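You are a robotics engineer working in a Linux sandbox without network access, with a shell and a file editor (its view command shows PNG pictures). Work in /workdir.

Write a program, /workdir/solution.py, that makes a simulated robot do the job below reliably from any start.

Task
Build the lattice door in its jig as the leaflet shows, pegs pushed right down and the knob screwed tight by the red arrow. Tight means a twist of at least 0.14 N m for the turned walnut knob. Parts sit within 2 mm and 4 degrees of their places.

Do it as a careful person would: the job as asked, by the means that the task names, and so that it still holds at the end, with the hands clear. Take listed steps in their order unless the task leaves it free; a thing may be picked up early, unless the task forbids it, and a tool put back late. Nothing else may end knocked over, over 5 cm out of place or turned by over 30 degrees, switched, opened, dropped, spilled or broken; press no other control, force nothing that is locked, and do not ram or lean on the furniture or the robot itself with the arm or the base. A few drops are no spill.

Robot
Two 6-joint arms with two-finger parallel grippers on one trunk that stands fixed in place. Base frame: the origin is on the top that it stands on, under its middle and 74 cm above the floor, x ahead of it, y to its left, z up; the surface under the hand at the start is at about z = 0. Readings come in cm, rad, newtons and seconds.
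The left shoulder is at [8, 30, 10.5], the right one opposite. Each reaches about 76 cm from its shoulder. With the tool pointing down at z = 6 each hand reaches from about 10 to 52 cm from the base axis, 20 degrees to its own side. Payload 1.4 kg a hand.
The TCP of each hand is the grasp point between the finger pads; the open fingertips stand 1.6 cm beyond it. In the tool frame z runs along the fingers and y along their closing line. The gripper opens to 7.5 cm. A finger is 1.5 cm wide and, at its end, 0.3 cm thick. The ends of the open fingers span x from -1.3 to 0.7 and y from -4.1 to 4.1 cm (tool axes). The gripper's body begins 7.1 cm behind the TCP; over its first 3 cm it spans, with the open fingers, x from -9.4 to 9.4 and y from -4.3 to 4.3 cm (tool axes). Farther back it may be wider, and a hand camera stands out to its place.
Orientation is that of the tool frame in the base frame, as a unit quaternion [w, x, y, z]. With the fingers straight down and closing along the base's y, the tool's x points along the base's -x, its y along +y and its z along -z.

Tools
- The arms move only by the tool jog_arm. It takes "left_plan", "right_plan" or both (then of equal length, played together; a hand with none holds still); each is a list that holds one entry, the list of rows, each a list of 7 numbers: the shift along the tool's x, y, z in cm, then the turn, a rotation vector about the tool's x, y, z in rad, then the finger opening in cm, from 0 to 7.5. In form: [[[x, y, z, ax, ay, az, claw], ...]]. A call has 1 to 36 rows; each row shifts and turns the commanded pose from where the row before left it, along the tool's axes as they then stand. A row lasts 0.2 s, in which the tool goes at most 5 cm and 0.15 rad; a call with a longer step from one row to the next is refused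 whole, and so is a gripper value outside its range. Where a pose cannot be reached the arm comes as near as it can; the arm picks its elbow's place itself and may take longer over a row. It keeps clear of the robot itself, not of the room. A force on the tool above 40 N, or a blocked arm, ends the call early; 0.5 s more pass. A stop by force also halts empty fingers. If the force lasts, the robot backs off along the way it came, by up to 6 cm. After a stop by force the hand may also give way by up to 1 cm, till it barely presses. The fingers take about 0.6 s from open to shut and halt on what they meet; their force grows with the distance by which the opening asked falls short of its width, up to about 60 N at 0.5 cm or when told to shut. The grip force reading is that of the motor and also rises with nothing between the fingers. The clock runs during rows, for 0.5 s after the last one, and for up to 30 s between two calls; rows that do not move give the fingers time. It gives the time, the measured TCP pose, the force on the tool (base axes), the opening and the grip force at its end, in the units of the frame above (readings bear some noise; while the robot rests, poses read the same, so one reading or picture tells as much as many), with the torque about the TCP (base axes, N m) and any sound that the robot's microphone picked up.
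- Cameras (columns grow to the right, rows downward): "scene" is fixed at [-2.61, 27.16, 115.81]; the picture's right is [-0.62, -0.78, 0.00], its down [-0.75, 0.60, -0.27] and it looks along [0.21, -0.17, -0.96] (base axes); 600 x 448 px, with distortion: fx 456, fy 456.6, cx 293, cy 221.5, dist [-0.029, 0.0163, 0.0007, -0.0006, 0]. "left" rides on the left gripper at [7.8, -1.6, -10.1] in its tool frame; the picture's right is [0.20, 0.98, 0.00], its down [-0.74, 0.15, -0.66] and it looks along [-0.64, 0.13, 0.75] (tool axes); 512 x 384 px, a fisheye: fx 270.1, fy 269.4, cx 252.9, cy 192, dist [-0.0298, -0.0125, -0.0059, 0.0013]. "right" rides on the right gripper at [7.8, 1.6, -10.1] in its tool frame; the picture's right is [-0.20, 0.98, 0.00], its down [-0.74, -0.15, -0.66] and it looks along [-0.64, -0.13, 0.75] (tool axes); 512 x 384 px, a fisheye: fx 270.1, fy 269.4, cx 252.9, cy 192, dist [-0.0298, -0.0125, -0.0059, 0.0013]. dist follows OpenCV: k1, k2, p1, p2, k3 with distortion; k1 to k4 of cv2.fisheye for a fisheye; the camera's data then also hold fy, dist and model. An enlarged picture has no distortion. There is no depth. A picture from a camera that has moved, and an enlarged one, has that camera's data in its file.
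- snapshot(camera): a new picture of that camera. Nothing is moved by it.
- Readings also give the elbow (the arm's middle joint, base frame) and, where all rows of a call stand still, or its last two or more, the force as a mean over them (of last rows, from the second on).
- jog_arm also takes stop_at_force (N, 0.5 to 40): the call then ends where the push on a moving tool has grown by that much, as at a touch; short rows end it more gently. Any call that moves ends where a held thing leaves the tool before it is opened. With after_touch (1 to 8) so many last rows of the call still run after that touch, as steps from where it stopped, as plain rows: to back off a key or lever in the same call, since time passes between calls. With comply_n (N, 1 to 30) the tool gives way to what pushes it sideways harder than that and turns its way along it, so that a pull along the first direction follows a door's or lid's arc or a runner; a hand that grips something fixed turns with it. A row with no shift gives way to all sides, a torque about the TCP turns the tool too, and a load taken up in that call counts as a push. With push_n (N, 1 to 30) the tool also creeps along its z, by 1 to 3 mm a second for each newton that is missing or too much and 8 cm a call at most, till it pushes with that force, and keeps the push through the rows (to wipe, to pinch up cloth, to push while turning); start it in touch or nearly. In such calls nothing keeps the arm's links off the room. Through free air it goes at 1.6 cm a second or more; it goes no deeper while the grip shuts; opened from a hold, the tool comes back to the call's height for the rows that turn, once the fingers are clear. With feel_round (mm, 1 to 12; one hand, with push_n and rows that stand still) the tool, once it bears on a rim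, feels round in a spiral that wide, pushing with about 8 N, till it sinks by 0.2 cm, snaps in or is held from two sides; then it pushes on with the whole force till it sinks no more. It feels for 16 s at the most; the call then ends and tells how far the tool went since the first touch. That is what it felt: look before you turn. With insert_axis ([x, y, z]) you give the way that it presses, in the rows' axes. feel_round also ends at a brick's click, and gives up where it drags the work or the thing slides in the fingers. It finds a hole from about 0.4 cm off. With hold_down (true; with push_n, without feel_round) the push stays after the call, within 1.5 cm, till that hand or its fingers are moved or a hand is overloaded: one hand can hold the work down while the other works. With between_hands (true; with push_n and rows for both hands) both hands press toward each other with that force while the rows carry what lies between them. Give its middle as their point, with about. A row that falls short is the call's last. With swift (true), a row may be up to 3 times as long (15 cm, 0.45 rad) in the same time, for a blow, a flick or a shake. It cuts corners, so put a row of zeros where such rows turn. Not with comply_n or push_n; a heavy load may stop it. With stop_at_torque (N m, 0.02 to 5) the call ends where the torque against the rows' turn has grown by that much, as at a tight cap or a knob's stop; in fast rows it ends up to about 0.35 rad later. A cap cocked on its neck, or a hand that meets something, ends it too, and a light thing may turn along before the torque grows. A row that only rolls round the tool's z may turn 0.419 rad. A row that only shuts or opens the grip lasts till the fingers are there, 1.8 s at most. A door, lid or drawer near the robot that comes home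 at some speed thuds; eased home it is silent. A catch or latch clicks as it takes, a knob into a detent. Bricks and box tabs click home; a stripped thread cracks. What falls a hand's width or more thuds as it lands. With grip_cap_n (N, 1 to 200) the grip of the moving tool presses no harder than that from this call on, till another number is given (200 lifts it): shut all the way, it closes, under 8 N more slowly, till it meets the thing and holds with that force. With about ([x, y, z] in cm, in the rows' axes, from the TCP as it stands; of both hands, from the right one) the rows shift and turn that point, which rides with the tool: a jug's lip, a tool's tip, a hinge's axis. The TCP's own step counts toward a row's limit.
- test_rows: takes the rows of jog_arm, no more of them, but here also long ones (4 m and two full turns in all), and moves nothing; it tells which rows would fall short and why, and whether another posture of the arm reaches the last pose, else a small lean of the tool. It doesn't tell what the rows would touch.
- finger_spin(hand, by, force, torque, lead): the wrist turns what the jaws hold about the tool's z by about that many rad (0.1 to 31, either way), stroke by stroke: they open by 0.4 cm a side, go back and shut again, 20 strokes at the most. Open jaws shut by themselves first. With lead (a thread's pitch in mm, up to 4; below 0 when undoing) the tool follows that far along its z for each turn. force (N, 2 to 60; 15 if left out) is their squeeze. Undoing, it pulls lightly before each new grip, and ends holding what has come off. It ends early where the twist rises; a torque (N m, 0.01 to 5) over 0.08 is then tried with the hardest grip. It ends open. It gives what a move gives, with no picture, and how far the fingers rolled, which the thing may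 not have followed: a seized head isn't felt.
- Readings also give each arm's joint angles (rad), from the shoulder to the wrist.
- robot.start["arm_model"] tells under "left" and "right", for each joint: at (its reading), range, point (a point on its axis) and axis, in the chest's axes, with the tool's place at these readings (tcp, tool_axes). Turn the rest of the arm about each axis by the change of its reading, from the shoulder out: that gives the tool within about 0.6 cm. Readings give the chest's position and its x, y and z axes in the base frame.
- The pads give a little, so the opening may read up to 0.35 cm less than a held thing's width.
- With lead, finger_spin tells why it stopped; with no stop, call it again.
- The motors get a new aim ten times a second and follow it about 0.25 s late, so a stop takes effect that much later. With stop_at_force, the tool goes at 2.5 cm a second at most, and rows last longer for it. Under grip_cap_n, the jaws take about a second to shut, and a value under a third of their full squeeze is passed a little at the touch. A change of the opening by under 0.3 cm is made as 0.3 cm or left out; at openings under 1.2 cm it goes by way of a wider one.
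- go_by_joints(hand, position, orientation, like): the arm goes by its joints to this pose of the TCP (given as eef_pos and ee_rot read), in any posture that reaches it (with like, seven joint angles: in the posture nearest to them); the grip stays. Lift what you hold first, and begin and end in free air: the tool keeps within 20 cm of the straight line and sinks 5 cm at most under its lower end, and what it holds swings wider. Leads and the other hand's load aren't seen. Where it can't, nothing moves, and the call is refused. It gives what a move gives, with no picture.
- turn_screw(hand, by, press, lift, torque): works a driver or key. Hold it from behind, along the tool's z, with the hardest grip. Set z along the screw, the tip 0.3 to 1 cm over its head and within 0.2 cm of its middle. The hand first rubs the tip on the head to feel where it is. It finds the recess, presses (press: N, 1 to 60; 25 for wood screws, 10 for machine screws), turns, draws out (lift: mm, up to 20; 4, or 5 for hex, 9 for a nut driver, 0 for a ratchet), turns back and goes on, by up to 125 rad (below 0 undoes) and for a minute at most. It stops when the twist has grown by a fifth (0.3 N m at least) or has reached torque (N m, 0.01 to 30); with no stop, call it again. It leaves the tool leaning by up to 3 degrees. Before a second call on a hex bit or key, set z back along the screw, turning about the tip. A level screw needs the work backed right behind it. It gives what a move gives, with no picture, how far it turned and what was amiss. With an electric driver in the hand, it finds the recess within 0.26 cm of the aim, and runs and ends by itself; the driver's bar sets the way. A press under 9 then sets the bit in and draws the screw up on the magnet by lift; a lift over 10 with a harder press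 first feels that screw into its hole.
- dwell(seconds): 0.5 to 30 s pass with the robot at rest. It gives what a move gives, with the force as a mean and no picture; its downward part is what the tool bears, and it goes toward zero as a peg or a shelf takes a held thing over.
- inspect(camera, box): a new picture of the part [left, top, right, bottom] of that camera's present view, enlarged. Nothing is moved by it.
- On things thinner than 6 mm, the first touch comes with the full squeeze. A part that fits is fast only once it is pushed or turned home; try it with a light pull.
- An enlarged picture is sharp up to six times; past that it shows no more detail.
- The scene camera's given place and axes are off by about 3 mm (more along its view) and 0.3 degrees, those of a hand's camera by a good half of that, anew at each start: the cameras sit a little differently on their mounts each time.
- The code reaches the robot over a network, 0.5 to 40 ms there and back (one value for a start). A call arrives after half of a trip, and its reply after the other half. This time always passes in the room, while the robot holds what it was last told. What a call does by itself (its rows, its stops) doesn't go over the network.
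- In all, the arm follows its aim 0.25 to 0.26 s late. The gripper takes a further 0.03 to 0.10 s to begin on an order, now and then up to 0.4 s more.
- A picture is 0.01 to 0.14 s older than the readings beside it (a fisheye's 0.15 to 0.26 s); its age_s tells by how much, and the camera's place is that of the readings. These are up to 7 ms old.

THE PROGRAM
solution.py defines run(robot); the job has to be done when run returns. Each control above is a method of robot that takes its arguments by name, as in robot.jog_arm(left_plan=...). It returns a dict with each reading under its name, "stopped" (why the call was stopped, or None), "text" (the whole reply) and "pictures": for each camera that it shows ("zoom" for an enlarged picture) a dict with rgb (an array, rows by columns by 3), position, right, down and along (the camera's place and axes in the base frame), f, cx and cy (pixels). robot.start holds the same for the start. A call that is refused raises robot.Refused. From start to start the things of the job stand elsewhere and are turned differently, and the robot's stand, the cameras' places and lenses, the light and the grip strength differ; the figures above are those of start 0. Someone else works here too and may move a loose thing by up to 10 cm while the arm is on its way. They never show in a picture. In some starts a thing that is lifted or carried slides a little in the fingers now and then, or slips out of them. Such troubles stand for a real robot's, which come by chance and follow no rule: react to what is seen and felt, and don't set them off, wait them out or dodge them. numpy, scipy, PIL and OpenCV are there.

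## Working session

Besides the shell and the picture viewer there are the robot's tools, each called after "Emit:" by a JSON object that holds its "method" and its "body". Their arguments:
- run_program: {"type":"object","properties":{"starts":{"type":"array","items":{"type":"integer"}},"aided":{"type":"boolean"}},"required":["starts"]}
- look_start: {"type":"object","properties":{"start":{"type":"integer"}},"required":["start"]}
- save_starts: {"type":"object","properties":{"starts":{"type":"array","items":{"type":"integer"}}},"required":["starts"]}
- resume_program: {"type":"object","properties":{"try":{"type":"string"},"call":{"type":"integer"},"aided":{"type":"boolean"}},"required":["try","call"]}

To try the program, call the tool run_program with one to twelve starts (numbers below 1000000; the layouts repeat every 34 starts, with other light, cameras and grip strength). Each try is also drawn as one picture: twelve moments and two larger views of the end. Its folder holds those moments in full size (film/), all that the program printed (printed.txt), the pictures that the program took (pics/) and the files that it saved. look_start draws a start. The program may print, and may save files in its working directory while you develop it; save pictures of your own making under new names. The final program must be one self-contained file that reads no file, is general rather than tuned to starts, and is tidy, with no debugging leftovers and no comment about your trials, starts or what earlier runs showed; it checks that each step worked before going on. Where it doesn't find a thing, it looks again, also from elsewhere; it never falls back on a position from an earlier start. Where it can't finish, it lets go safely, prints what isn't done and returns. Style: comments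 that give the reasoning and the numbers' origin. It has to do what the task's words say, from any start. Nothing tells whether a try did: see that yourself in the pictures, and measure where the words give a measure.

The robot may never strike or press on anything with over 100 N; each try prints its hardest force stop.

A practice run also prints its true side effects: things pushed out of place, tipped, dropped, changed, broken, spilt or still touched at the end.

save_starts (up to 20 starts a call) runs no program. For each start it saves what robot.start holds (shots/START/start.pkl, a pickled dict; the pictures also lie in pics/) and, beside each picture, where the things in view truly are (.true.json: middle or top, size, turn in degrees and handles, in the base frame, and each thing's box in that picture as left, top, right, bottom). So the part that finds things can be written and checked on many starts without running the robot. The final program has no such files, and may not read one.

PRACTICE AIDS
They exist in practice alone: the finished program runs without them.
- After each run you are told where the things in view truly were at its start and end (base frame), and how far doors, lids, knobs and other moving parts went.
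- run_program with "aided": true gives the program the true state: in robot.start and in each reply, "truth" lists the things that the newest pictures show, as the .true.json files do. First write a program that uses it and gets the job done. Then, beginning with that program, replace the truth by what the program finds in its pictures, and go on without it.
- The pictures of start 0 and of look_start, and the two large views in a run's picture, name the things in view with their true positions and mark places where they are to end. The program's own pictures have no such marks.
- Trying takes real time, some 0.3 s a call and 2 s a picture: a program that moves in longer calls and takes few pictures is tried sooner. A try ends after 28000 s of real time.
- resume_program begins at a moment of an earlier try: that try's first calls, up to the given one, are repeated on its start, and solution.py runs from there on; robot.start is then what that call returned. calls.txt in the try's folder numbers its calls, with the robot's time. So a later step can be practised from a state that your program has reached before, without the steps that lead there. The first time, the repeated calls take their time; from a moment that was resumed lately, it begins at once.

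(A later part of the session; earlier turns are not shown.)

```bash
cd /workdir; cat parts/20_vision.py parts/30_arm.py | tail -c +29501; cat parts/40_bench.py
```

```text
k, (point, force) in enumerate(pushes or ()):
            q = inverse(self.base, aims[k])
            if q is not None:
                _, places, axes = forward(self.base, q)
                torques = np.cross(axes, apply(aims[k], point) - places) @ force / 100
                aims[k] = forward(self.base, q + torques / STIFFNESS)[0]
        self.play(line(self.aim, aims[0], 0.6) + aims[1:], **options)

    def steer(self, goal, gain=0.6):
        """Go to a true pose nearby, and learn a share of the lag. The joints stick and slip by a millimetre, so
        to make up for all of each miss would only scatter the tool more."""
        self.glide([goal])
        lag = np.append(self.aim[:3, 3] - self.read[:3, 3], rotvec(self.aim[:3, :3] @ self.read[:3, :3].T))
        self.lag += gain * (np.clip(lag, -LAG, LAG) - self.lag)

    def settle(self, goal, within, tries):
        for _ in range(tries):
            if np.abs(untwist(inv(self.tool) @ goal) * [1, 1, 1, 8, 8, 8]).max() > within:
                self.steer(goal)

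    def objection(self, postures):
        """What the robot, which keeps its own distance from itself, has against going through these postures."""
        ways = [np.linspace(a, b, 1 + 36 // (len(postures) - 1))[1:] for a, b in zip(postures, postures[1:])]
        aims = [forward(self.base, q)[0] for q in np.vstack(ways)]
        rows = [untwist(inv(a) @ b).tolist() + [self.opening] for a, b in zip([self.aim] + aims, aims)]
        try:
            text = self.robot.test_rows(**{self.name + "_plan": [rows]})["text"]
        except self.robot.Refused as refusal:
            return str(refusal)
        return text if "short" in text else ""

    def allowed(self, q):
        """Whether the robot lets the hand come so near to its body, and 1 cm nearer. It never minds beyond 22 cm
        from the axis of the arm's base or of the pole between the arms."""
        tool, key = forward(self.base, q)[0], tuple(np.round(q / 0.02))
        ways = np.vstack([(axis - apply(tool, [(0, 0, 0), (-4.4, 0, -10)])) * [1, 1, 0] for axis in (self.base, -2 * X)])
        way = min(ways, key=np.linalg.norm)
        if any(np.abs(q - refused).max() < 0.1 for refused in self.refusals):
            return False
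        if key not in self.verdicts and np.linalg.norm(way) < 22:
            nearer = inverse(self.base, shifted(tool, unit(way)))
            postures = [self.q, folded(q), lifted(q, 0.15), q] + [nearer] * bool(slack(nearer) > 0)
            self.verdicts[key] = "body" not in self.objection(postures)
        return self.verdicts.get(key, True)

    def swing(self, postures, opening=None):
        """Go through these joint angles at up to 4 cm or 0.135 rad in a row, easing in and out."""
        fine = np.vstack([np.linspace(a, b, 12)[:-1] for a, b in zip(postures, postures[1:])] + [postures[-1]])
        tools = [forward(self.base, q)[0] for q in fine]
        steps = [np.max(np.divide(gap(a, b), (4, 0.135))) for a, b in zip(tools, tools[1:])]
        way = np.cumsum([0] + steps) + 1e-9 * np.arange(len(fine))
        speeds = np.minimum(1, 0.35 * np.arange(1, math.ceil(way[-1]) + 3))
        marks = np.cumsum(speeds * speeds[::-1])
        marks *= way[-1] / marks[-1]
        self.lag = np.zeros(6)
        self.play((forward(self.base, [np.interp(mark, way, q) for q in fine.T])[0] for mark in marks), opening)
        # Rows are relative, so each one that ends early shifts the robot's aim from ours for good. A move by
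        # joints to the same pose, being absolute, puts that right. Friction alone leaves up to 0.6 cm and 0.015 rad.
        if self.astray or max(np.divide(gap(tools[-1], self.read), (0.7, 0.018))) > 1:
            log("  SYNC", self.name, self.astray, deg(untwist(inv(tools[-1]) @ self.read)))  #DBG
            reply = self.robot.go_by_joints(
                hand=self.name, position=tools[-1][:3, 3].tolist(), like=np.insert(postures[-1], 2, 0).tolist(),
                orientation=np.roll(Rotation.from_matrix(tools[-1][:3, :3]).as_quat(), 1).tolist())
            self.aim, self.astray = tools[-1], False
            self.check(reply)

    # ---- seeing

    def look(self, points=None):
        """An enlarged picture that takes in these points, as far as the lens allows, or else a wide one."""
        flat = np.array([[-0.95, -1.55], [0.95, 0.35]])
        if points is not None:
            local = apply(inv(self.tool @ self.mount), points)
            flat = np.clip(local[:, :2] / np.maximum(local[:, 2:], 1), [-1.1, -1.7], [1.1, 0.6])
        middle = np.maximum((flat.min(axis=0) + flat.max(axis=0)) / 2, -0.82)
        half = max(np.abs(flat - middle).max(), 0.14)
        # The enlargement is a square about the box, so a flat box gives its middle and its width.
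        ends = middle + [[-half, 0], [half, 0]]
        radius = np.linalg.norm(ends, axis=1, keepdims=True)
        bent = np.polyval([*self.lens["dist"][::-1], 1], np.arctan(radius) ** 2) * np.arctan(radius)
        pixels = ends / (radius + 1e-9) * bent * self.lens["f"] + [self.lens["cx"], self.lens["cy"]]
        height, width = self.lens["rgb"].shape[:2]
        (left, right), row = np.clip(pixels[:, 0], 0, width), float(np.clip(pixels[:, 1].mean(), 0, height - 2))
        picture = self.robot.inspect(camera=self.name, box=[float(left), row, float(right), row + 2])["pictures"]["zoom"]
        self.note(camera_pose(picture) @ inv(self.given_mount))
        return View(picture, self.tool @ self.mount, self.palette, self.bodies())

    def find_mount(self):
        """Learn how the camera sits on the hand from the outlines of the open fingertips."""
        view = self.look(apply(self.tool, [(0, side * 5.2, z) for side in (1, -1) for z in (-1, 2)]))
        tool, view.blockers = self.tool, []
        tips = [(FINGER_TIPS[side], tool @ pose(side * self.width / 2 * Y)) for side in (1, -1)]
        fit = match([view], tips, tool, [0.2] * 3 + [0.003] * 3)
        dump("mount", view, fit)  #DBG
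        if fit.score > 0.12:
            self.mount = inv(tool) @ inv(fit.motion) @ tool @ self.mount
        log(self.name, "mount %.2f" % fit.score, deg(untwist(self.mount @ inv(self.given_mount))))  #DBG
        return fit.score > 0.12


# --------------------------------------------------------------------------------------------- the bench

# The bench's top about the jig, which is screwed to its middle. Walls stand behind its far and left edges.
BENCH_X, BENCH_Y = (-37, 39), (-59, 59)


class Thing:
    """A part that has been seen."""

    def __init__(self, kind, where):
        self.kind, self.pose = kind, where

    @property
    def place(self):
        return self.pose[:3, 3]

    def boxes(self):
        stud = [(self.pose @ pose(STUD), (0.3, 0.3, 0.4))] if self.kind is STUDDED else []
        return [(self.pose, self.kind.half)] + stud


def block_boxes(shape, where):
    return [(where @ pose((b.corners.max(axis=0) + b.corners.min(axis=0)) / 2), np.ptp(b.corners, axis=0) / 2)
            for b in shape.blocks]


def distance_between(spheres, others):
    return (cdist(spheres[:, :3], others[:, :3]) - spheres[:, 3:] - others[:, 3]).min()


class Room:
    """Boxes, each a (pose, half sizes), and spheres that an arm has to keep off."""

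    def __init__(self, boxes, spheres=np.zeros((0, 4))):
        self.back = np.array([inv(where)[:3] for where, _ in boxes], np.float32)
        self.halves, self.spheres = np.array([half for _, half in boxes], np.float32)[..., None], spheres

    def clearance(self, spheres):
        local = np.abs(self.back[..., :3] @ spheres[:, :3].T.astype(np.float32) + self.back[..., 3:]) - self.halves
        distance = np.sqrt(np.sum(np.maximum(local, 0) ** 2, axis=1)) + np.minimum(local.max(axis=1), 0)
        least = (distance - spheres[:, 3]).min()
        if len(self.spheres):
            least = min(least, distance_between(self.spheres, spheres))
        return float(least)

    def heights(self, points):
        """The height of the boxes' tops over these points, each box taken as if it were level."""
        heights = np.zeros(len(points))
        for back, half in zip(self.back, self.halves[..., 0]):
            middle, up = -back[:, :3].T @ back[:, 3], np.abs(back[:, 2])
            near = np.flatnonzero(np.abs(points[:, :2] - middle[:2]).max(axis=1) < np.linalg.norm(half))
            local = (points[near, :2] - middle[:2]) @ back[:, :2].T
            near = near[np.all((np.abs(local) <= half) | (up > 0.7), axis=1)]
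            heights[near] = np.maximum(heights[near], middle[2] + up @ half)
        return heights


def framing(arm, tool, points):
    """What it costs to have these points low in the picture, where the fingers are, or beyond its rim."""
    local = apply(inv(tool @ arm.mount), points)
    flat = local[:, :2] / local[:, 2:]
    return 0.6 * flat[:, 1].mean() + 3 * np.maximum(np.abs(flat - (0, -0.8)) - (0.85, 0.6), 0).max()


class Bench:
    """What is known to stand where, and the ways of the arms among it."""

    def __init__(self, robot):
        self.robot, self.arms = robot, [Arm(robot, "right"), Arm(robot, "left")]
        self.jig = self.tray = self.leaflet = None
        self.loose, self.placed = [], {}
        self.hints, self.surveys = [], 0  # places that need another look, and how often all was looked over
        self.misses, self.setbacks = [], 0  # places where taking failed, and troubles since the last part went in
        self.rng = np.random.default_rng(0)

    def other(self, arm):
        return self.arms[arm is self.arms[0]]

    def fixtures(self, combs=True):
        """The boxes of all that a loose part may rest on."""
        boxes = [(pose(-5 * Z), (300, 300, 5))]
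        if self.jig is not None:
            boxes += block_boxes(JIG, self.jig)
        if self.tray is not None:
            boxes += block_boxes(TRAY, self.tray)[:None if combs else 2]
        return boxes + [b for thing in self.placed.values() for b in thing.boxes()]

    def bodies(self, margin):
        """What is fixed or built in, as it blocks a view."""
        shapes = [(JIG, self.jig)] + [(thing.kind.shape, thing.pose) for thing in self.placed.values()]
        return [(shape, where, margin) for shape, where in shapes + [(TRAY, self.tray)] if where is not None]

    def room(self, arm, without=None, parked=False):
        """All that this arm has to keep off, but for one thing; the other arm as it stands, or once parked."""
        boxes = self.fixtures() + [b for thing in self.loose if thing is not without for b in thing.boxes()]
        feet = [a.foot * [1, 1, 0] for a in self.arms]
        for foot in feet:
            boxes += [(pose(foot), (4.4, 4.4, 16)), (pose(foot), (4, 10.5, 0.7))]
        pole = pose(np.mean(feet, axis=0) - [8, 1, 0])  # it stands between the arms on a round foot and slants back
        boxes += [(pole, (5.3, 5.3, 5)), (shifted(pole, -1.5 * X), (5, 4.5, 60))]
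        if self.jig is None:
            boxes += [(pose(100 * X), (50, 300, 35)), (pose(89 * Y), (300, 50, 300))]  # keep near the middle
        else:
            boxes += [(self.jig @ pose((BENCH_X[1] + 52) * X), (50, 300, 300)),
                      (self.jig @ pose((BENCH_Y[1] + 51.5) * Y), (300, 50, 300))]
            # Till the leaflet is found, it may be anywhere behind the jig.
            boxes.append(self.leaflet or (self.jig @ pose((37, 5, 0)), (20, 40, 35)))
        other = self.other(arm)
        return Room(boxes, other.spheres(self.home(other) if parked else other.q) + [0, 0, 0, 0.5])

    def route(self, arm, end, room):
        """Postures from here to the end between which the way is free: straight, lifted or drawn in, or else
        along two trees of random postures that are grown from both ends till they meet."""
        start = inverse(arm.base, arm.aim)
        needed = min(1.2, *(room.clearance(arm.spheres(q)) - 0.3 for q in (start, end)))

        def free(a, b):
            count = math.ceil(np.abs(b - a) @ [45, 45, 35, 20, 20, 12] / 2.5) + 1
            return all(room.clearance(arm.spheres(q)) > needed for q in np.linspace(a, b, count))

        def candidates():
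            yield from [[]] + [[lifted((start + end) / 2, by)] for by in (0.1, 0.25)]
            yield from ([lifted(start, by), lifted(end, by)] for by in (0.12, 0.3))
            yield from ([folded(start)], [folded(end)], [folded(start), folded(end)])
            yield [lifted(start, 0.2), folded(start), folded(end), lifted(end, 0.2)]
            trees = [[start]], [[end]]
            for _ in range(250):
                via = self.rng.dirichlet((1, 1, 1)) @ [start, end, folded(start)]
                via += self.rng.normal(0, [0.4, 0.25, 0.25, 0.2, 0.2, 0.5])
                ways = [min(tree, key=lambda way: np.abs(way[-1] - via).sum()) for tree in trees]
                joined = [slack(via) > 0.1 and free(via, way[-1]) for way in ways]
                if all(joined):
                    log("  RRT", arm.name, _, len(ways[0]), len(ways[1]))  #DBG
                    yield ways[0][1:] + [via] + ways[1][:0:-1]
                else:
                    for tree, way in itertools.compress(zip(trees, ways), joined):
                        tree.append(way + [via])

        ways = ([start, *way, end] for way in candidates())
        for postures in itertools.islice((way for way in ways if all(map(free, way, way[1:]))), 16):
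            objection = arm.objection(postures)
            if not objection:
                return postures
            log("  OBJECTION", len(postures), objection[:150])  #DBG
            if "no clear posture" in objection:
                arm.refusals += [end] * ("body" in objection)
                break
        raise Trouble(f"there is no free way for the {arm.name} arm")

    def travel(self, arm, goal, opening=None):
        """Take the tool through free air to a true pose, with the other arm out of the way."""
        self.park(self.other(arm))
        arm.swing(self.route(arm, inverse(arm.base, arm.aim_for(goal)), self.room(arm)), opening)

    def home(self, arm):
        """Folded, and turned outward if the jig lies on this arm's side, where there is room for that."""
        outward = self.jig is not None and arm.side * self.jig[1, 3] > 0
        return FOLDED + outward * arm.side * 0.8 * np.eye(6)[0]

    def park(self, arm):
        if np.abs(arm.q - self.home(arm)).max() > 0.1:
            arm.swing(self.route(arm, self.home(arm), self.room(arm)))

    def vantages(self, arm, points, distance, side=Z):
        """Poses of the tool, with their postures, in which the camera has some points about that far off.
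        Views from near the given side that have all points clear of the hand and the arm come first."""
        found, points = [], np.reshape(points, (-1, 3))
        for yaw, lean, cant, row in itertools.product(np.arange(12) * math.pi / 6, np.arange(-0.4, 0.81, 0.2),
                                                      (-0.5, -0.25, 0, 0.25, 0.5), (-0.65, -0.35)):
            sight = arm.mount[:3, :3] @ unit(np.array([0, row, 1]))
            axes = rot(yaw * Z) @ DOWN @ rot(-lean * Y) @ rot(cant * X)
            tool = pose(points.mean(axis=0) - axes @ (arm.mount[:3, 3] + distance * sight), axes)
            q = arm.reach(tool, 0.1) if tool[2, 3] > 7 else None
            if q is not None:
                cost = 2 * math.acos(min(1.0, -side @ axes @ sight)) + 0.12 * np.abs(q - arm.q).sum() + framing(arm, tool, points)
                if np.linalg.norm(points - arm.foot, axis=1).min() < 25:
                    cost += 4 * shaded(apply(tool, arm.mount[:3, 3]), points, arm.trunk(q)).mean()
                found.append((cost, tool, q))
        return [entry[1:] for entry in sorted(found, key=lambda entry: entry[0])]

    def go_to_one(self, arm, choices, shun=None):
        """Go to the first of these vantages that is free: with the other arm parked, or else clear of the spheres
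        through which it is going to move."""
        if shun is None:
            self.park(self.other(arm))
        room = self.room(arm)
        for tool, q in choices:
            spheres = arm.spheres(q)
            if room.clearance(spheres) > 2 and (shun is None or distance_between(spheres, shun) > 3.5):
                try:
                    postures = self.route(arm, inverse(arm.base, arm.aim_for(tool)), room)
                except Trouble:
                    continue
                arm.swing(postures)
                return True
        return False

    def view(self, arm, points=None):
        """A picture in which the arms count as blocking."""
        view, other = arm.look(points), self.other(arm)
        balls = other.spheres(other.q, loaded=False)
        view.balls = np.vstack([balls[balls[:, 3] > 1.5] + [0, 0, 0, 0.5], other.trunk(other.q), arm.trunk(arm.q)])
        view.blockers += other.bodies()
        keep_view(arm, view)  #DBG
        return view
```

```bash
cd /workdir; head -c 29800 parts/50_survey.py
```

```text
# ------------------------------------------------------------------------------------------ finding things

class Map:
    """A grid of points over a part of the bench, on which views are laid together."""

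    def __init__(self, frame, low, high, cell, height):
        xs, ys = np.arange(low[0], high[0], cell), np.arange(low[1], high[1], cell)
        self.cell, self.shape = cell, (len(xs), len(ys))
        grid = np.stack([*np.meshgrid(xs, ys, indexing="ij"), np.full(self.shape, height)], axis=-1)
        self.points = apply(frame, grid.reshape(-1, 3))

    def blend(self, views, features, bodies=()):
        """features(view, colours, pixels) at each point, from the steepest view that sees it, and where any does."""
        total, best = None, np.full(len(self.points), 0.35)
        for view in views:
            pixels = view.project(self.points)
            steep = unit(view.camera[:3, 3] - self.points)[:, 2]
            seen = np.flatnonzero(view.inside(pixels) & (steep > best))
            seen = seen[~view.hidden(self.points[seen], bodies)]
            values = features(view, view.colours(pixels.reshape(*self.shape, 2)).reshape(-1, 3)[seen], pixels[seen])
            total = np.zeros((len(best), values.shape[1]), np.float32) if total is None else total
            total[seen], best[seen] = values, steep[seen]
        return total.reshape(*self.shape, -1), best.reshape(self.shape) > 0.35

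    def find_plate(self, views, half, sign):
        """The likeliest pose, up to a half turn, of a rectangle that is warmer (sign 1) or colder (-1) in
        colour than each of its four borders, and by how much."""
        span = COLOURS[PLY, :2] - COLOURS[BLUE, :2]
        warmth, seen = self.blend(views, lambda view, rgb, _: chroma(rgb)[:, :2] @ span[:, None] / (span @ span))
        warmth, seen = sign * warmth[..., 0] * seen, seen.astype(np.float32)
        size = math.ceil((math.hypot(*half) + 3) / self.cell)
        u, v = np.mgrid[-size:size + 1, -size:size + 1] * self.cell
        best = (-1.0, None)
        for yaw in np.arange(-math.pi / 2, math.pi / 2 - 0.01, math.pi / 16):
            x, y = u * math.cos(yaw) + v * math.sin(yaw), v * math.cos(yaw) - u * math.sin(yaw)
            along, across = np.abs(x) < half[0], np.abs(y) < half[1]
            masks = [along & across] + [across & (np.abs(x - s * (half[0] + 1.2)) < 1.2) for s in (-1, 1)]
            masks += [along & (np.abs(y - s * (half[1] + 1.2)) < 1.2) for s in (-1, 1)]
            kernels = [(mask / mask.sum()).astype(np.float32) for mask in masks]
            shares = np.array([cv2.filter2D(seen, -1, k, borderType=cv2.BORDER_CONSTANT) for k in kernels])
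            means = np.array([cv2.filter2D(warmth, -1, k, borderType=cv2.BORDER_CONSTANT) for k in kernels])
            means /= np.maximum(shares, 0.01)
            merit = np.where(shares.min(axis=0) > 0.35, means[0] - (means[1:].max(axis=0) + means[1:].mean(axis=0)) / 2, -1)
            if merit.max() > best[0]:
                best = (float(merit.max()), pose(self.points[merit.argmax()] * [1, 1, 0], rot(yaw * Z)))
        return best


def sample(view, points):
    """The median colour of those points that show."""
    points = points[view.inside(view.project(points)) & ~view.hidden(points)]
    return np.median(view.colours(view.project(points)[None])[0], axis=0) if len(points) > 2 else None


def learn_colours(view, jig):
    grid = np.array([(x, y, BOARD) for x in np.arange(-11, 11.1, 0.5) for y in np.arange(-13, 13.1, 0.5)])
    x, y = np.abs(grid[:, :2]).T
    colours = [sample(view, apply(jig, grid[mask])) for mask in ((x > 7.8) & (y < 7.5) | (y > 10.2) & (x < 5),
                                                                 (x < 6) & (y < 8.5))]
    if all(colour is not None for colour in colours):
        view.palette.learn(*colours)


def spot_jig(view):
    """The jig's pose as this view has it, if it shows: a cold panel on warm plywood, and the red arrow."""
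    eye = view.camera[:3, 3]
    # Seen aslant from an arm whose errors are not known yet, the jig may seem centimetres too high or too low.
    found = [(*Map(np.eye(4), eye - 55, eye + 55, 0.6, 1.4 + z).find_plate([view], (6.9, 9.4), -1), z) for z in (0, 2.5, 5, -2.5)]
    contrast, jig, z = max(found, key=lambda entry: entry[0])
    if contrast < 0.4:
        return None
    jig = shifted(jig, z * Z)
    learn_colours(view, jig)
    fit = match([view], [(JIG, jig)], jig, [0.8, 0.8, 1.2, 0.06, 0.06, 0.08])
    log("spot %.2f %.2f" % (contrast, fit.score), deg(untwist(fit.motion @ jig)))  #DBG
    dump("spot", view, fit)  #DBG
    if fit.score < 0.18:
        return None
    ends = [fit.motion @ jig @ turned(k * math.pi * Z) for k in (0, 1)]
    colours = [sample(view, apply(end, [(-11.5 + 0.2 * a, 0.2 * b, BOARD) for a, b in CORNERS])) for end in ends]
    red = [0.5 if colour is None else (chroma(colour) - view.palette.offset)[0] for colour in colours]
    return ends[int(np.argmax(red))] if abs(red[0] - red[1]) > 0.2 else None


def level(where):
    return pose(where[:3, 3] * [1, 1, 0], rot(heading(where[:3, 0]) * Z))


def find_jig(bench):
    """Look down on the middle of the arms' reach, from side to side. Returns the arm that saw the jig."""
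    for distance, y in itertools.product((36, 30), (12, -12, 24, -24, 2, -2)):
        arm, area = bench.arms[y > 0], [(31 + 11 * a, y + 13 * b, 1) for a, b in CORNERS]
        jig = spot_jig(bench.view(arm)) if bench.go_to_one(arm, bench.vantages(arm, area, distance)) else None
        if jig is not None:
            bench.jig = level(jig)
            return arm
    raise Trouble("the jig is not to be seen")


def calibrate(bench, arm, landmarks, count):
    """Look at the landmarks from postures that are as unlike as can be, which shows the joints' errors."""
    choices = [c for _, where in landmarks for distance in (21, 27, 35) for c in bench.vantages(arm, where[:3, 3], distance)]
    been, good = [arm.q], 0
    for _ in range(2 * count):
        choices.sort(key=lambda c: -min(np.abs(c[1] - q) @ [2, 1, 1, 1, 1, 0.7] for q in been) + 3 * c[0][2, 2])
        if good == count or not bench.go_to_one(arm, choices):
            break
        been.append(arm.q)
        before = arm.tool  #DBG
        fit = arm.locate([bench.view(arm)], landmarks)
        log("cal", arm.name, fit and "%.2f %d" % (fit.score, fit.support), deg(untwist(inv(before) @ arm.tool)))  #DBG
        good += fit is not None
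    if good < 3:
        raise Trouble(f"the {arm.name} camera does not make out the jig")


def set_up(bench, arm):
    """Teach an arm its camera's colours and mount, and its own errors."""
    for distance in (30, 36, 42, 26):
        if bench.go_to_one(arm, bench.vantages(arm, bench.jig[:3, 3], distance)):
            jig = spot_jig(bench.view(arm))
            if jig is not None:
                arm.correct(jig @ inv(bench.jig), spread(inv(arm.tool) @ jig, [0.5] * 3 + [0.02] * 3))
                break
    else:
        raise Trouble(f"the {arm.name} camera does not find the jig")
    arm.find_mount()
    view = bench.view(arm)
    if arm.locate([view], [(JIG, bench.jig)]):
        learn_colours(view, bench.jig)
    calibrate(bench, arm, [(JIG, bench.jig)], 5)


def scan(bench, targets, distance=28):
    """A wide view of each target, taken by the nearer hand."""
    views = []
    for arm in bench.arms:
        for target in targets:
            if arm is min(bench.arms, key=lambda a: np.linalg.norm(a.foot - target)):
                if bench.go_to_one(arm, bench.vantages(arm, target, distance) + bench.vantages(arm, target, distance + 8)):
                    views.append(bench.view(arm))
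    return views


def bench_map(bench, cell, middle=(0, 0, 0), radius=200):
    """A map of the bench's top within a square about a point."""
    middle, (low, high) = apply(inv(bench.jig), middle)[:2], np.transpose([BENCH_X, BENCH_Y])
    return Map(bench.jig, np.clip(middle - radius, low, high - 5), np.clip(middle + radius, low + 5, high), cell, 0.6)


def best_views(views, points, bodies=()):
    """The views in order of how fully, how steeply and from how near they show these points."""
    def merit(view):
        shown = view.inside(view.project(points), 4) & ~view.hidden(points, bodies)
        sight = view.camera[:3, 3] - points.mean(axis=0)
        return shown.mean() ** 3 * unit(sight)[2] / np.linalg.norm(sight)
    return sorted(views, key=merit, reverse=True)


def find_tray(bench, views):
    chart = bench_map(bench, 0.6)
    for view in views:
        view.blockers.append((JIG, bench.jig, 0.3))
    _, tray = chart.find_plate(views, TRAY.high[:2], 1)
    for view in views:
        view.blockers.pop()
    if tray is not None:
        view = best_views(views, apply(tray, [(a * 11, b * 13, 1) for a, b in CORNERS] + [Z]))[0]
        ends = [tray @ turned(k * math.pi * Z) for k in (0, 1)]
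        fits = [match([view], [(TRAY, end)], end, [0.6, 0.6, 0.1, 0.005, 0.005, 0.06]) for end in ends]
        fit, end = max(zip(fits, ends), key=lambda pair: pair[0].score)
        log("tray", [round(f.score, 2) for f in fits], deg(untwist(inv(bench.jig) @ fit.motion @ end)))  #DBG
        if fit.score > 0.15:
            bench.tray = level(fit.motion @ end)


def find_leaflet(bench, views):
    """The leaflet is the one large pale patch. Its foot is the straight stretch of the patch's near edge."""
    chart = bench_map(bench, 0.4)
    chart.points[:, 2] = 0
    pale, _ = chart.blend(views, lambda view, rgb, _: view.palette.shares(rgb)[:, [WHITE, MAPLE]].sum(axis=1, keepdims=True))
    patch = cv2.morphologyEx((cv2.blur(pale[..., 0], (3, 3)) > 0.6).astype(np.uint8), cv2.MORPH_OPEN, np.ones((5, 5)))
    patch[:int(-BENCH_X[0] / chart.cell)] = 0
    columns = np.flatnonzero(patch.any(axis=0))
    edge = chart.points.reshape(*chart.shape, 3)[patch.argmax(axis=0)[columns], columns]
    foot = edge[:0]
    for a, b in zip(edge, edge[40:]):
        on_line = edge[np.abs(np.cross(edge - a, unit(b - a))[:, 2]) < 0.5]
        foot = max(foot, on_line, key=len)
    if len(foot) * chart.cell > 25:
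        # It is an A3 sheet that leans back by 30 degrees; the box also takes in the fold behind it.
        middle, axes = (foot[0] + foot[-1]) / 2, rot((heading(foot[-1] - foot[0]) - math.pi / 2) * Z)
        half = max(21.5, np.linalg.norm(foot[-1] - foot[0]) / 2, 43 - np.linalg.norm(foot[-1] - foot[0]) / 2)
        bench.leaflet = (pose(middle, axes @ rot(0.52 * Y)) @ pose((7.7, 0, 15)), (8, half, 16))
        log("leaflet", apply(inv(bench.jig), middle), half)  #DBG


def strongest_strip(points, width):
    """Among scattered points, the straight unbroken strip of this width that holds the most. Returns its
    middle, heading and length, and which points are in it."""
    angles = np.arange(120) * math.pi / 120
    across = (points[:, :2] - points[:, :2].mean(axis=0)) @ np.array([-np.sin(angles), np.cos(angles)])
    bins = np.round((across - across.min()) / 0.1).astype(int)
    counts = np.array([np.bincount(column, minlength=bins.max() + 1) for column in bins.T], np.float32)
    counts = cv2.blur(cv2.blur(counts, (int(width / 0.1) | 1, 1), borderType=cv2.BORDER_CONSTANT), (5, 1))
    angle, offset = np.unravel_index(counts.argmax(), counts.shape)
    inside = np.abs(bins[:, angle] - offset) * 0.1 <= width / 2 + 0.1
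    along = points @ [math.cos(angles[angle]), math.sin(angles[angle]), 0]
    ordered = np.sort(along[inside])
    run = max(np.split(ordered, np.flatnonzero(np.diff(ordered) > 1.5) + 1), key=len)
    inside &= (along >= run[0]) & (along <= run[-1])
    middle = points[inside].mean(axis=0)
    middle += ((run[0] + run[-1]) / 2 - along[inside].mean()) * rot(angles[angle] * Z)[:, 0]
    return middle, angles[angle], run[-1] - run[0] + 0.2, inside


def rest_on(ground, middle, yaw, kind, rest, overhang=0.3):
    """The pose of a part that lies in one of its rests along a heading over a point. Like any straight thing,
    it bears on the highest line between two points of the ground to either side of its middle."""
    corners, axes = np.vstack([apply(rest, block.corners) for block in kind.shape.blocks]), rot(yaw * Z)
    half = max(corners[:, 0].max() - overhang, 0.1)
    spots = np.linspace(-half, half, 2 * math.ceil(half / 0.4) + 2)
    heights = ground.heights(middle + np.outer(spots, axes[:, 0]))
    near, far = np.split(np.array([spots, heights]), 2, axis=1)
    slopes = (far[1] - near[1][:, None]) / (far[0] - near[0][:, None])
    levels = near[1][:, None] - slopes * near[0][:, None] - 1e-3 * np.abs(slopes)
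    slope = slopes.flat[levels.argmax()] * (not kind.round)
    return pose((*middle[:2], levels.max() - corners[:, 2].min()), axes @ rot(-math.atan(slope) * Y)) @ rest


def resting(ground, middle, yaw, kind, rest):
    """The poses that such a part may have: its ends may or may not reach a step, and a peg may be in a hole."""
    where, other = (rest_on(ground, middle, yaw, kind, rest, overhang) for overhang in (0.2, 1.3))
    if kind is PEG and abs(rest[2, 2]) > 0.9 and where[2, 3] > 3:
        return [where, shifted(where, -1.0 * Z)]
    return [where, other] if gap(where, other)[0] > 0.1 else [where]


def guesses(kinds, ground, material, middle, yaw, length):
    """Those of these kinds of part, with poses, that might show as this strip."""
    for kind in kinds:
        for rest in kind.rests if kind.material == material else ():
            half = np.abs(rest[:3, :3]) @ kind.half
            # A part may show shorter where it is hidden, and longer by its height in a slanting view.
            spare = 2 * half[0] - length
            if -1.5 - 1.5 * half[2] < spare < 1.5 + 0.9 * half[0]:
                for shift in (0,) if abs(spare) < 1 else (-spare / 2, 0, spare / 2):
                    for where in resting(ground, middle + shift * rot(yaw * Z)[:, 0], yaw, kind, rest):
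                        yield kind, where


def seated(ground, kind, where, eye):
    """A single view tells depth badly: move a fitted pose along the line of sight till it rests on the ground.
    Returns that pose, if it is near, and how far the part's ends had to go."""
    frame, sight = axis_frame(kind, where), where[:3, 3] - eye
    rest = max(kind.rests, key=lambda r: (r[2, 2] * where[2, 2] + (frame @ r)[0, 2] * where[0, 2] + (frame @ r)[1, 2] * where[1, 2])
               if kind.round else np.sum((kind.twins @ inv(where) @ frame @ r)[:, range(3), range(3)], axis=1).max())
    options = []
    for option in resting(ground, where[:3, 3], heading(frame[:3, 0]), kind, rest):
        option = shifted(option, sight * [1, 1, 0] * (option[2, 3] - where[2, 3]) / sight[2])
        option = min(option @ kind.twins, key=lambda twin: gap(twin, where)[1])
        distance, angle = gap(option, where)
        options.append((distance + np.abs((option - where)[2, :3]) @ kind.half * 0.7, option))
    distance, option = min(options, key=lambda pair: pair[0])
    return (option if distance < 1.1 else where), distance


def axis_frame(kind, where):
    """A level frame at a part's middle, with its x along the part."""
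    axis = where[:3, 2] if kind.round else where[:3, 0]
    return pose(where[:3, 3], rot(heading(axis) * Z))


def filling(view, shape, where, others):
    """The pixels that a shape covers, one in four of them, with the material that it shows at each."""
    labels = np.full(view.rgb.shape[:2], OTHER, np.uint8)
    for block in shape.blocks:
        corners = apply(where, block.corners)
        hull = cv2.convexHull(np.round(8 * view.project(corners)).astype(np.int32))
        cv2.fillConvexPoly(labels, hull, block.material, shift=3)
    rows, columns = 2 * np.argwhere(labels[::2, ::2] != OTHER).T
    pixels = np.column_stack([columns, rows])
    seen = ~view.hidden(view.on_level(pixels, where[2, 3] + 0.2), others)
    return view.rgb[rows[seen], columns[seen]], labels[rows[seen], columns[seen]]


def weigh(view, kind, where, doubt, others):
    """Fit a part to a view. Returns the evidence for it and its pose. The evidence, in pixels along the part,
    is that of the edges that agree and of the inside that has the right colour, less what fails to show."""
    fit = match([view], [(kind.shape, where)], axis_frame(kind, where), doubt, others)
    where = fit.motion @ where
    colours, labels = filling(view, kind.shape, where, others)
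    if not fit.traces or len(labels) < 8:
        return -1.0, where, fit
    trace, own = fit.traces[0], np.sum(view.palette.shares(colours) * KIN[labels], axis=1).mean()
    outline = trace.outline * trace.length
    edges = (trace.agreed - np.where(trace.outline, 0.22, 0.06)) @ trace.length
    fit.own = own, edges / (outline.sum() + 30)  #DBG
    if own < 0.45 or edges < 0.08 * (outline.sum() + 30):
        return -1.0, where, fit
    # Where a whole stretch of the part shows no outline on either side, the part is not there.
    stretch = ((apply(inv(where), trace.points)[:, 0] + 15) / 1.5).astype(int)
    lengths = np.bincount(stretch, outline)
    missing = lengths @ (np.bincount(stretch, outline * trace.agreed) < 0.15 * lengths)
    return edges - 2 * missing + (own - 0.7) * outline.sum(), where, fit


def right_way_round(views, kind, where, others):
    """A long part fills the same box after a half turn about any axis. With the pose held fast, the edges that
    these four share count alike, and the notches and laps decide."""
    turns, merits = [np.eye(4)] + [turned(math.pi * axis) for axis in (X, Y, Z)], np.zeros(4)
    for view in views:
        fitted = match([view], [(kind.shape, where)], where, [0.15, 0.15, 0.15, 0.02, 0.01, 0.01], others).motion @ where
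        for k, turn in enumerate(turns):
            fit = match([view], [(kind.shape, fitted @ turn)], where, [0.02] + [1e-3] * 2 + [1e-4] * 3, others)
            merits[k] += sum((trace.agreed - np.where(trace.outline, 0.3, 0.15)) @ trace.length for trace in fit.traces)
    log("   round", kind.name, merits.astype(int))  #DBG
    return where @ turns[merits.argmax()]


def has_stud(view, stile):
    """Whether brass shows where the stud of an upright stile would stand."""
    points = STUD + list(itertools.product(*[np.linspace(-0.7, 0.7, 15)] * 2, [0]))
    shares = view.palette.shares(view.colours(view.project(apply(stile, points))[None]))[0]
    return np.mean(shares[:, BRASS] > 0.6) > 0.06


Strip = collections.namedtuple("Strip", "material middle yaw length")


def axis_points(strip, beyond=0.0):
    return strip.middle + np.outer(np.linspace(-1, 1, 9) * (strip.length / 2 + beyond), rot(strip.yaw * Z)[:, 0])


def find_strips(bench, views, middle=(0, 0, 0), radius=200):
    """Strips of the parts' colours that these views show, apart from the parts that are known."""
    chart = bench_map(bench, 0.2 if radius > 8 else 0.1, middle, radius)
    chart.points[:, 2] += Room(bench.fixtures(combs=False)).heights(chart.points)
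    known = [(thing.kind.shape, thing.pose, 0.35) for thing in bench.loose]
    if bench.leaflet:
        known.append((Shape([box(*np.outer(bench.leaflet[1], (-1, 1)), WHITE)], spacing=50), bench.leaflet[0], 0.3))

    def unexplained(view, rgb, pixels):
        """A part may have fallen on the door, so built-in parts explain only their own colours."""
        shares, beyond = view.palette.shares(rgb)[:, [CHERRY, MAPLE, WALNUT]], view.on_level(pixels, 0)
        for material, margin, columns in ((CHERRY, 0.3, [0]), (MAPLE, 0.25, [1]), (WALNUT, 0.25, [0, 2])):
            bodies = [(t.kind.shape, t.pose, margin) for t in bench.placed.values() if t.kind.material == material]
            if bodies:
                shares[np.ix_(view.hidden(beyond, bodies), columns)] = 0
        return shares

    shares, _ = chart.blend(views, unexplained, known)
    cherry, maple, walnut = (cv2.blur(shares[..., k], (3, 3)) for k in range(3))
    # Walnut that stands on wood shines as red as cherry, but cherry parts are all broad.
    broad = cv2.morphologyEx((cherry > 0.5).astype(np.uint8), cv2.MORPH_OPEN, np.ones((int(1.2 / chart.cell),) * 2))
    slim = (cherry + walnut > 0.5) & (cv2.dilate(broad, np.ones((int(1.8 / chart.cell),) * 2)) == 0)
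    for material, mask, width, least in ((CHERRY, broad > 0, 2.8, 8), (MAPLE, maple > 0.5, 0.8, 1.5), (WALNUT, slim, 0.9, 0.35)):
        count, labels = cv2.connectedComponents(cv2.dilate(mask.astype(np.uint8), np.ones((5, 5))))
        for label in range(1, count):
            points = chart.points[(mask & (labels == label)).ravel()]
            while len(points):
                *strip, inside = strongest_strip(points, width)
                if inside.sum() * chart.cell ** 2 < least:
                    break
                yield Strip(material, *strip)
                local = (points - strip[0]) @ rot(strip[1] * Z)
                points = points[(np.abs(local[:, 0]) > strip[2] / 2 + 0.6) | (np.abs(local[:, 1]) > width / 2 + 0.6)]


def covers(thing, point):
    return np.all(np.abs(apply(inv(thing.pose), point)) < thing.kind.half + 0.7)


def overlap(a, b):
    one, other = carried(a.pose, a.kind.spheres), carried(b.pose, b.kind.spheres)
    return np.mean(np.min(cdist(one[:, :3], other[:, :3]) - one[:, 3:] - other[:, 3], axis=1) < 0.3) > 0.3


def examine(bench, seed, kinds):
    """Look at a strip from half a radian to either side, where notches show as gaps and a standing peg differs
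    from a lying one, and add the parts that it is made of."""
    arm = min(bench.arms, key=lambda a: np.linalg.norm(a.foot - seed.middle))
    ends, views = axis_points(seed, 2.5), []
    for slant in (-0.55, 0.55):
        side = rot(seed.yaw * Z) @ rot(slant * X) @ Z
        if any(bench.go_to_one(arm, bench.vantages(arm, ends, distance + 0.3 * seed.length, side)) for distance in (17, 23, 30)):
            views.append(bench.view(arm, np.vstack([ends + 2.5 * way for way in (X, Y, -X, -Y, Z)])))
            views[-1].seed = seed  #DBG
    for thing in make_out(bench, views, seed, kinds):
        if not thing.kind.round:
            arm.locate(views[-1:], [(thing.kind.shape, thing.pose)], bench.bodies(-0.25), looseness(arm, thing, 0.3))


def looseness(arm, thing, doubt):
    """The covariance of a loose part's pose in a tool's frame: if it lies level, its height is known."""
    up = np.abs(thing.pose[2, :3])
    slanted = (max(up[2], math.hypot(*up[:2])) if thing.kind.round else up.max()) < 0.9998
    return spread(inv(arm.tool) @ axis_frame(thing.kind, thing.pose),
                  [doubt, doubt, *([0.15, 0.1, 0.03] if slanted else [0.03, 0.004, 0.004]), doubt / max(thing.kind.half[0], 2)])


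def make_out(bench, views, seed, kinds):
    """Each guess that fits one view is tried in the other; those that fit both and rest on the ground win."""
    ground, others, found = Room(bench.fixtures(combs=False)), bench.bodies(-0.25), []
    for view, other in zip(views, views[::-1]):
        for strip in find_strips(bench, [view], seed.middle, seed.length / 2 + 5):
            if strip.material != seed.material or cdist(axis_points(strip), axis_points(seed)).min() > 2:
                continue
            doubt = [0.5, 0.35, 0.2, 0.1, 0.02 + 0.1 / strip.length, 0.02 + 0.2 / strip.length]
            tried = [(*weigh(view, kind, where, doubt, others)[:2], kind) for kind, where in guesses(kinds, ground, *strip)]
            for evidence, where, kind in sorted(tried, key=lambda entry: -entry[0])[:4]:
                if evidence > 0:
                    more, second, fit = weigh(other, kind, where, [0.25] * 3 + [0.05, 0.02, 0.02], others)
                    rest, afloat = seated(ground, kind, blend(where, second, 0.5), (view.camera + other.camera)[:3, 3] / 2)
                    unseen = other.hidden(apply(where, kind.spheres[:, :3]), others).mean() > 0.6
                    if more > 0 or unseen:
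                        doubtful = (gap(where, second)[0] / 1.2) ** 2 + np.clip((afloat - 0.5) / 1.4, 0, 0.7) ** 2
                        found.append(((evidence + max(more, 0)) * math.exp(-doubtful), Thing(kind, rest)))
                        found[-1][1].dbg = other, fit, (int(evidence), int(more), round(gap(where, second)[0], 1), round(afloat, 1))  #DBG
    found.sort(key=lambda entry: -entry[0])
    log("id", seed.middle, [(t.kind.name[:5], face(t), int(e), t.dbg[2]) for e, t in found[:5]])  #DBG
    things, built_in = [], [thing for thing in bench.placed.values() if thing.kind.material == seed.material]
    for _, thing in found:
        if not any(overlap(thing, known) or overlap(known, thing) for known in bench.loose + things + built_in):
            if thing.kind.half[0] > 5:
                thing.pose = right_way_round(views, thing.kind, thing.pose, others)
            if thing.kind in (STUDDED, PLAIN) and thing.pose[2, 2] > 0.9:
                thing.kind = STUDDED if any(has_stud(view, thing.pose) for view in views) else PLAIN
            things.append(thing)
            dump("id", *thing.dbg[:2]); del thing.dbg  #DBG
    bench.loose += things
    return things


def lacking(bench):
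    """How many parts of each kind are still to be found (below 0: too many were made out)."""
    open_slots = [slot.kind for step in STEPS for slot in step if slot not in bench.placed]
    return {kind: open_slots.count(kind) - sum(thing.kind is kind for thing in bench.loose) for kind in KINDS}


def examine_all(bench, seeds):
    """Examine the seeds that may be a lacking part: hand by hand, the nearest one next, but for those that a
    found part explains."""
    materials = {kind.material for kind, count in lacking(bench).items() if count > 0}
    kinds = list(dict.fromkeys(slot.kind for step in STEPS for slot in step if slot not in bench.placed))
    seeds, last = [seed for seed in seeds if seed.material in materials], bench.arms[0].tool[:3, 3]
    while seeds:
        seed = seeds.pop(int(np.argmin([np.linalg.norm(s.middle - last) + 100 * (s.middle[1] > 0) for s in seeds])))
        if not any(thing.kind.material == seed.material and covers(thing, seed.middle) for thing in bench.loose):
            examine(bench, seed, kinds)
            last = seed.middle


def survey(bench):
    """Look over the whole bench, each time from other places, and examine all that is not known yet."""
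    shift = (0, 1, -1)[bench.surveys % 3]
    bench.surveys += 1
    xs, ys = np.add((-22, 0, 21), -5 * abs(shift)), np.linspace(BENCH_Y[0] + 12, BENCH_Y[1] - 12, 6) + 6 * shift
    views = scan(bench, [apply(bench.jig, (x, y, 0)) for k, y in enumerate(ys) for x in xs[::(-1) ** k]])
    if bench.tray is None:
        find_tray(bench, views)
    if bench.leaflet is None:
        find_leaflet(bench, views)
    examine_all(bench, find_strips(bench, views))
    inventory(bench)  #DBG
    bench.scan = [v.number for v in views]  #DBG


def look_round(bench, place):
    """Find what lies unknown within 18 cm of a place."""
    examine_all(bench, find_strips(bench, scan(bench, [place * [1, 1, 0]]), place, 18))
    inventory(bench)  #DBG
```

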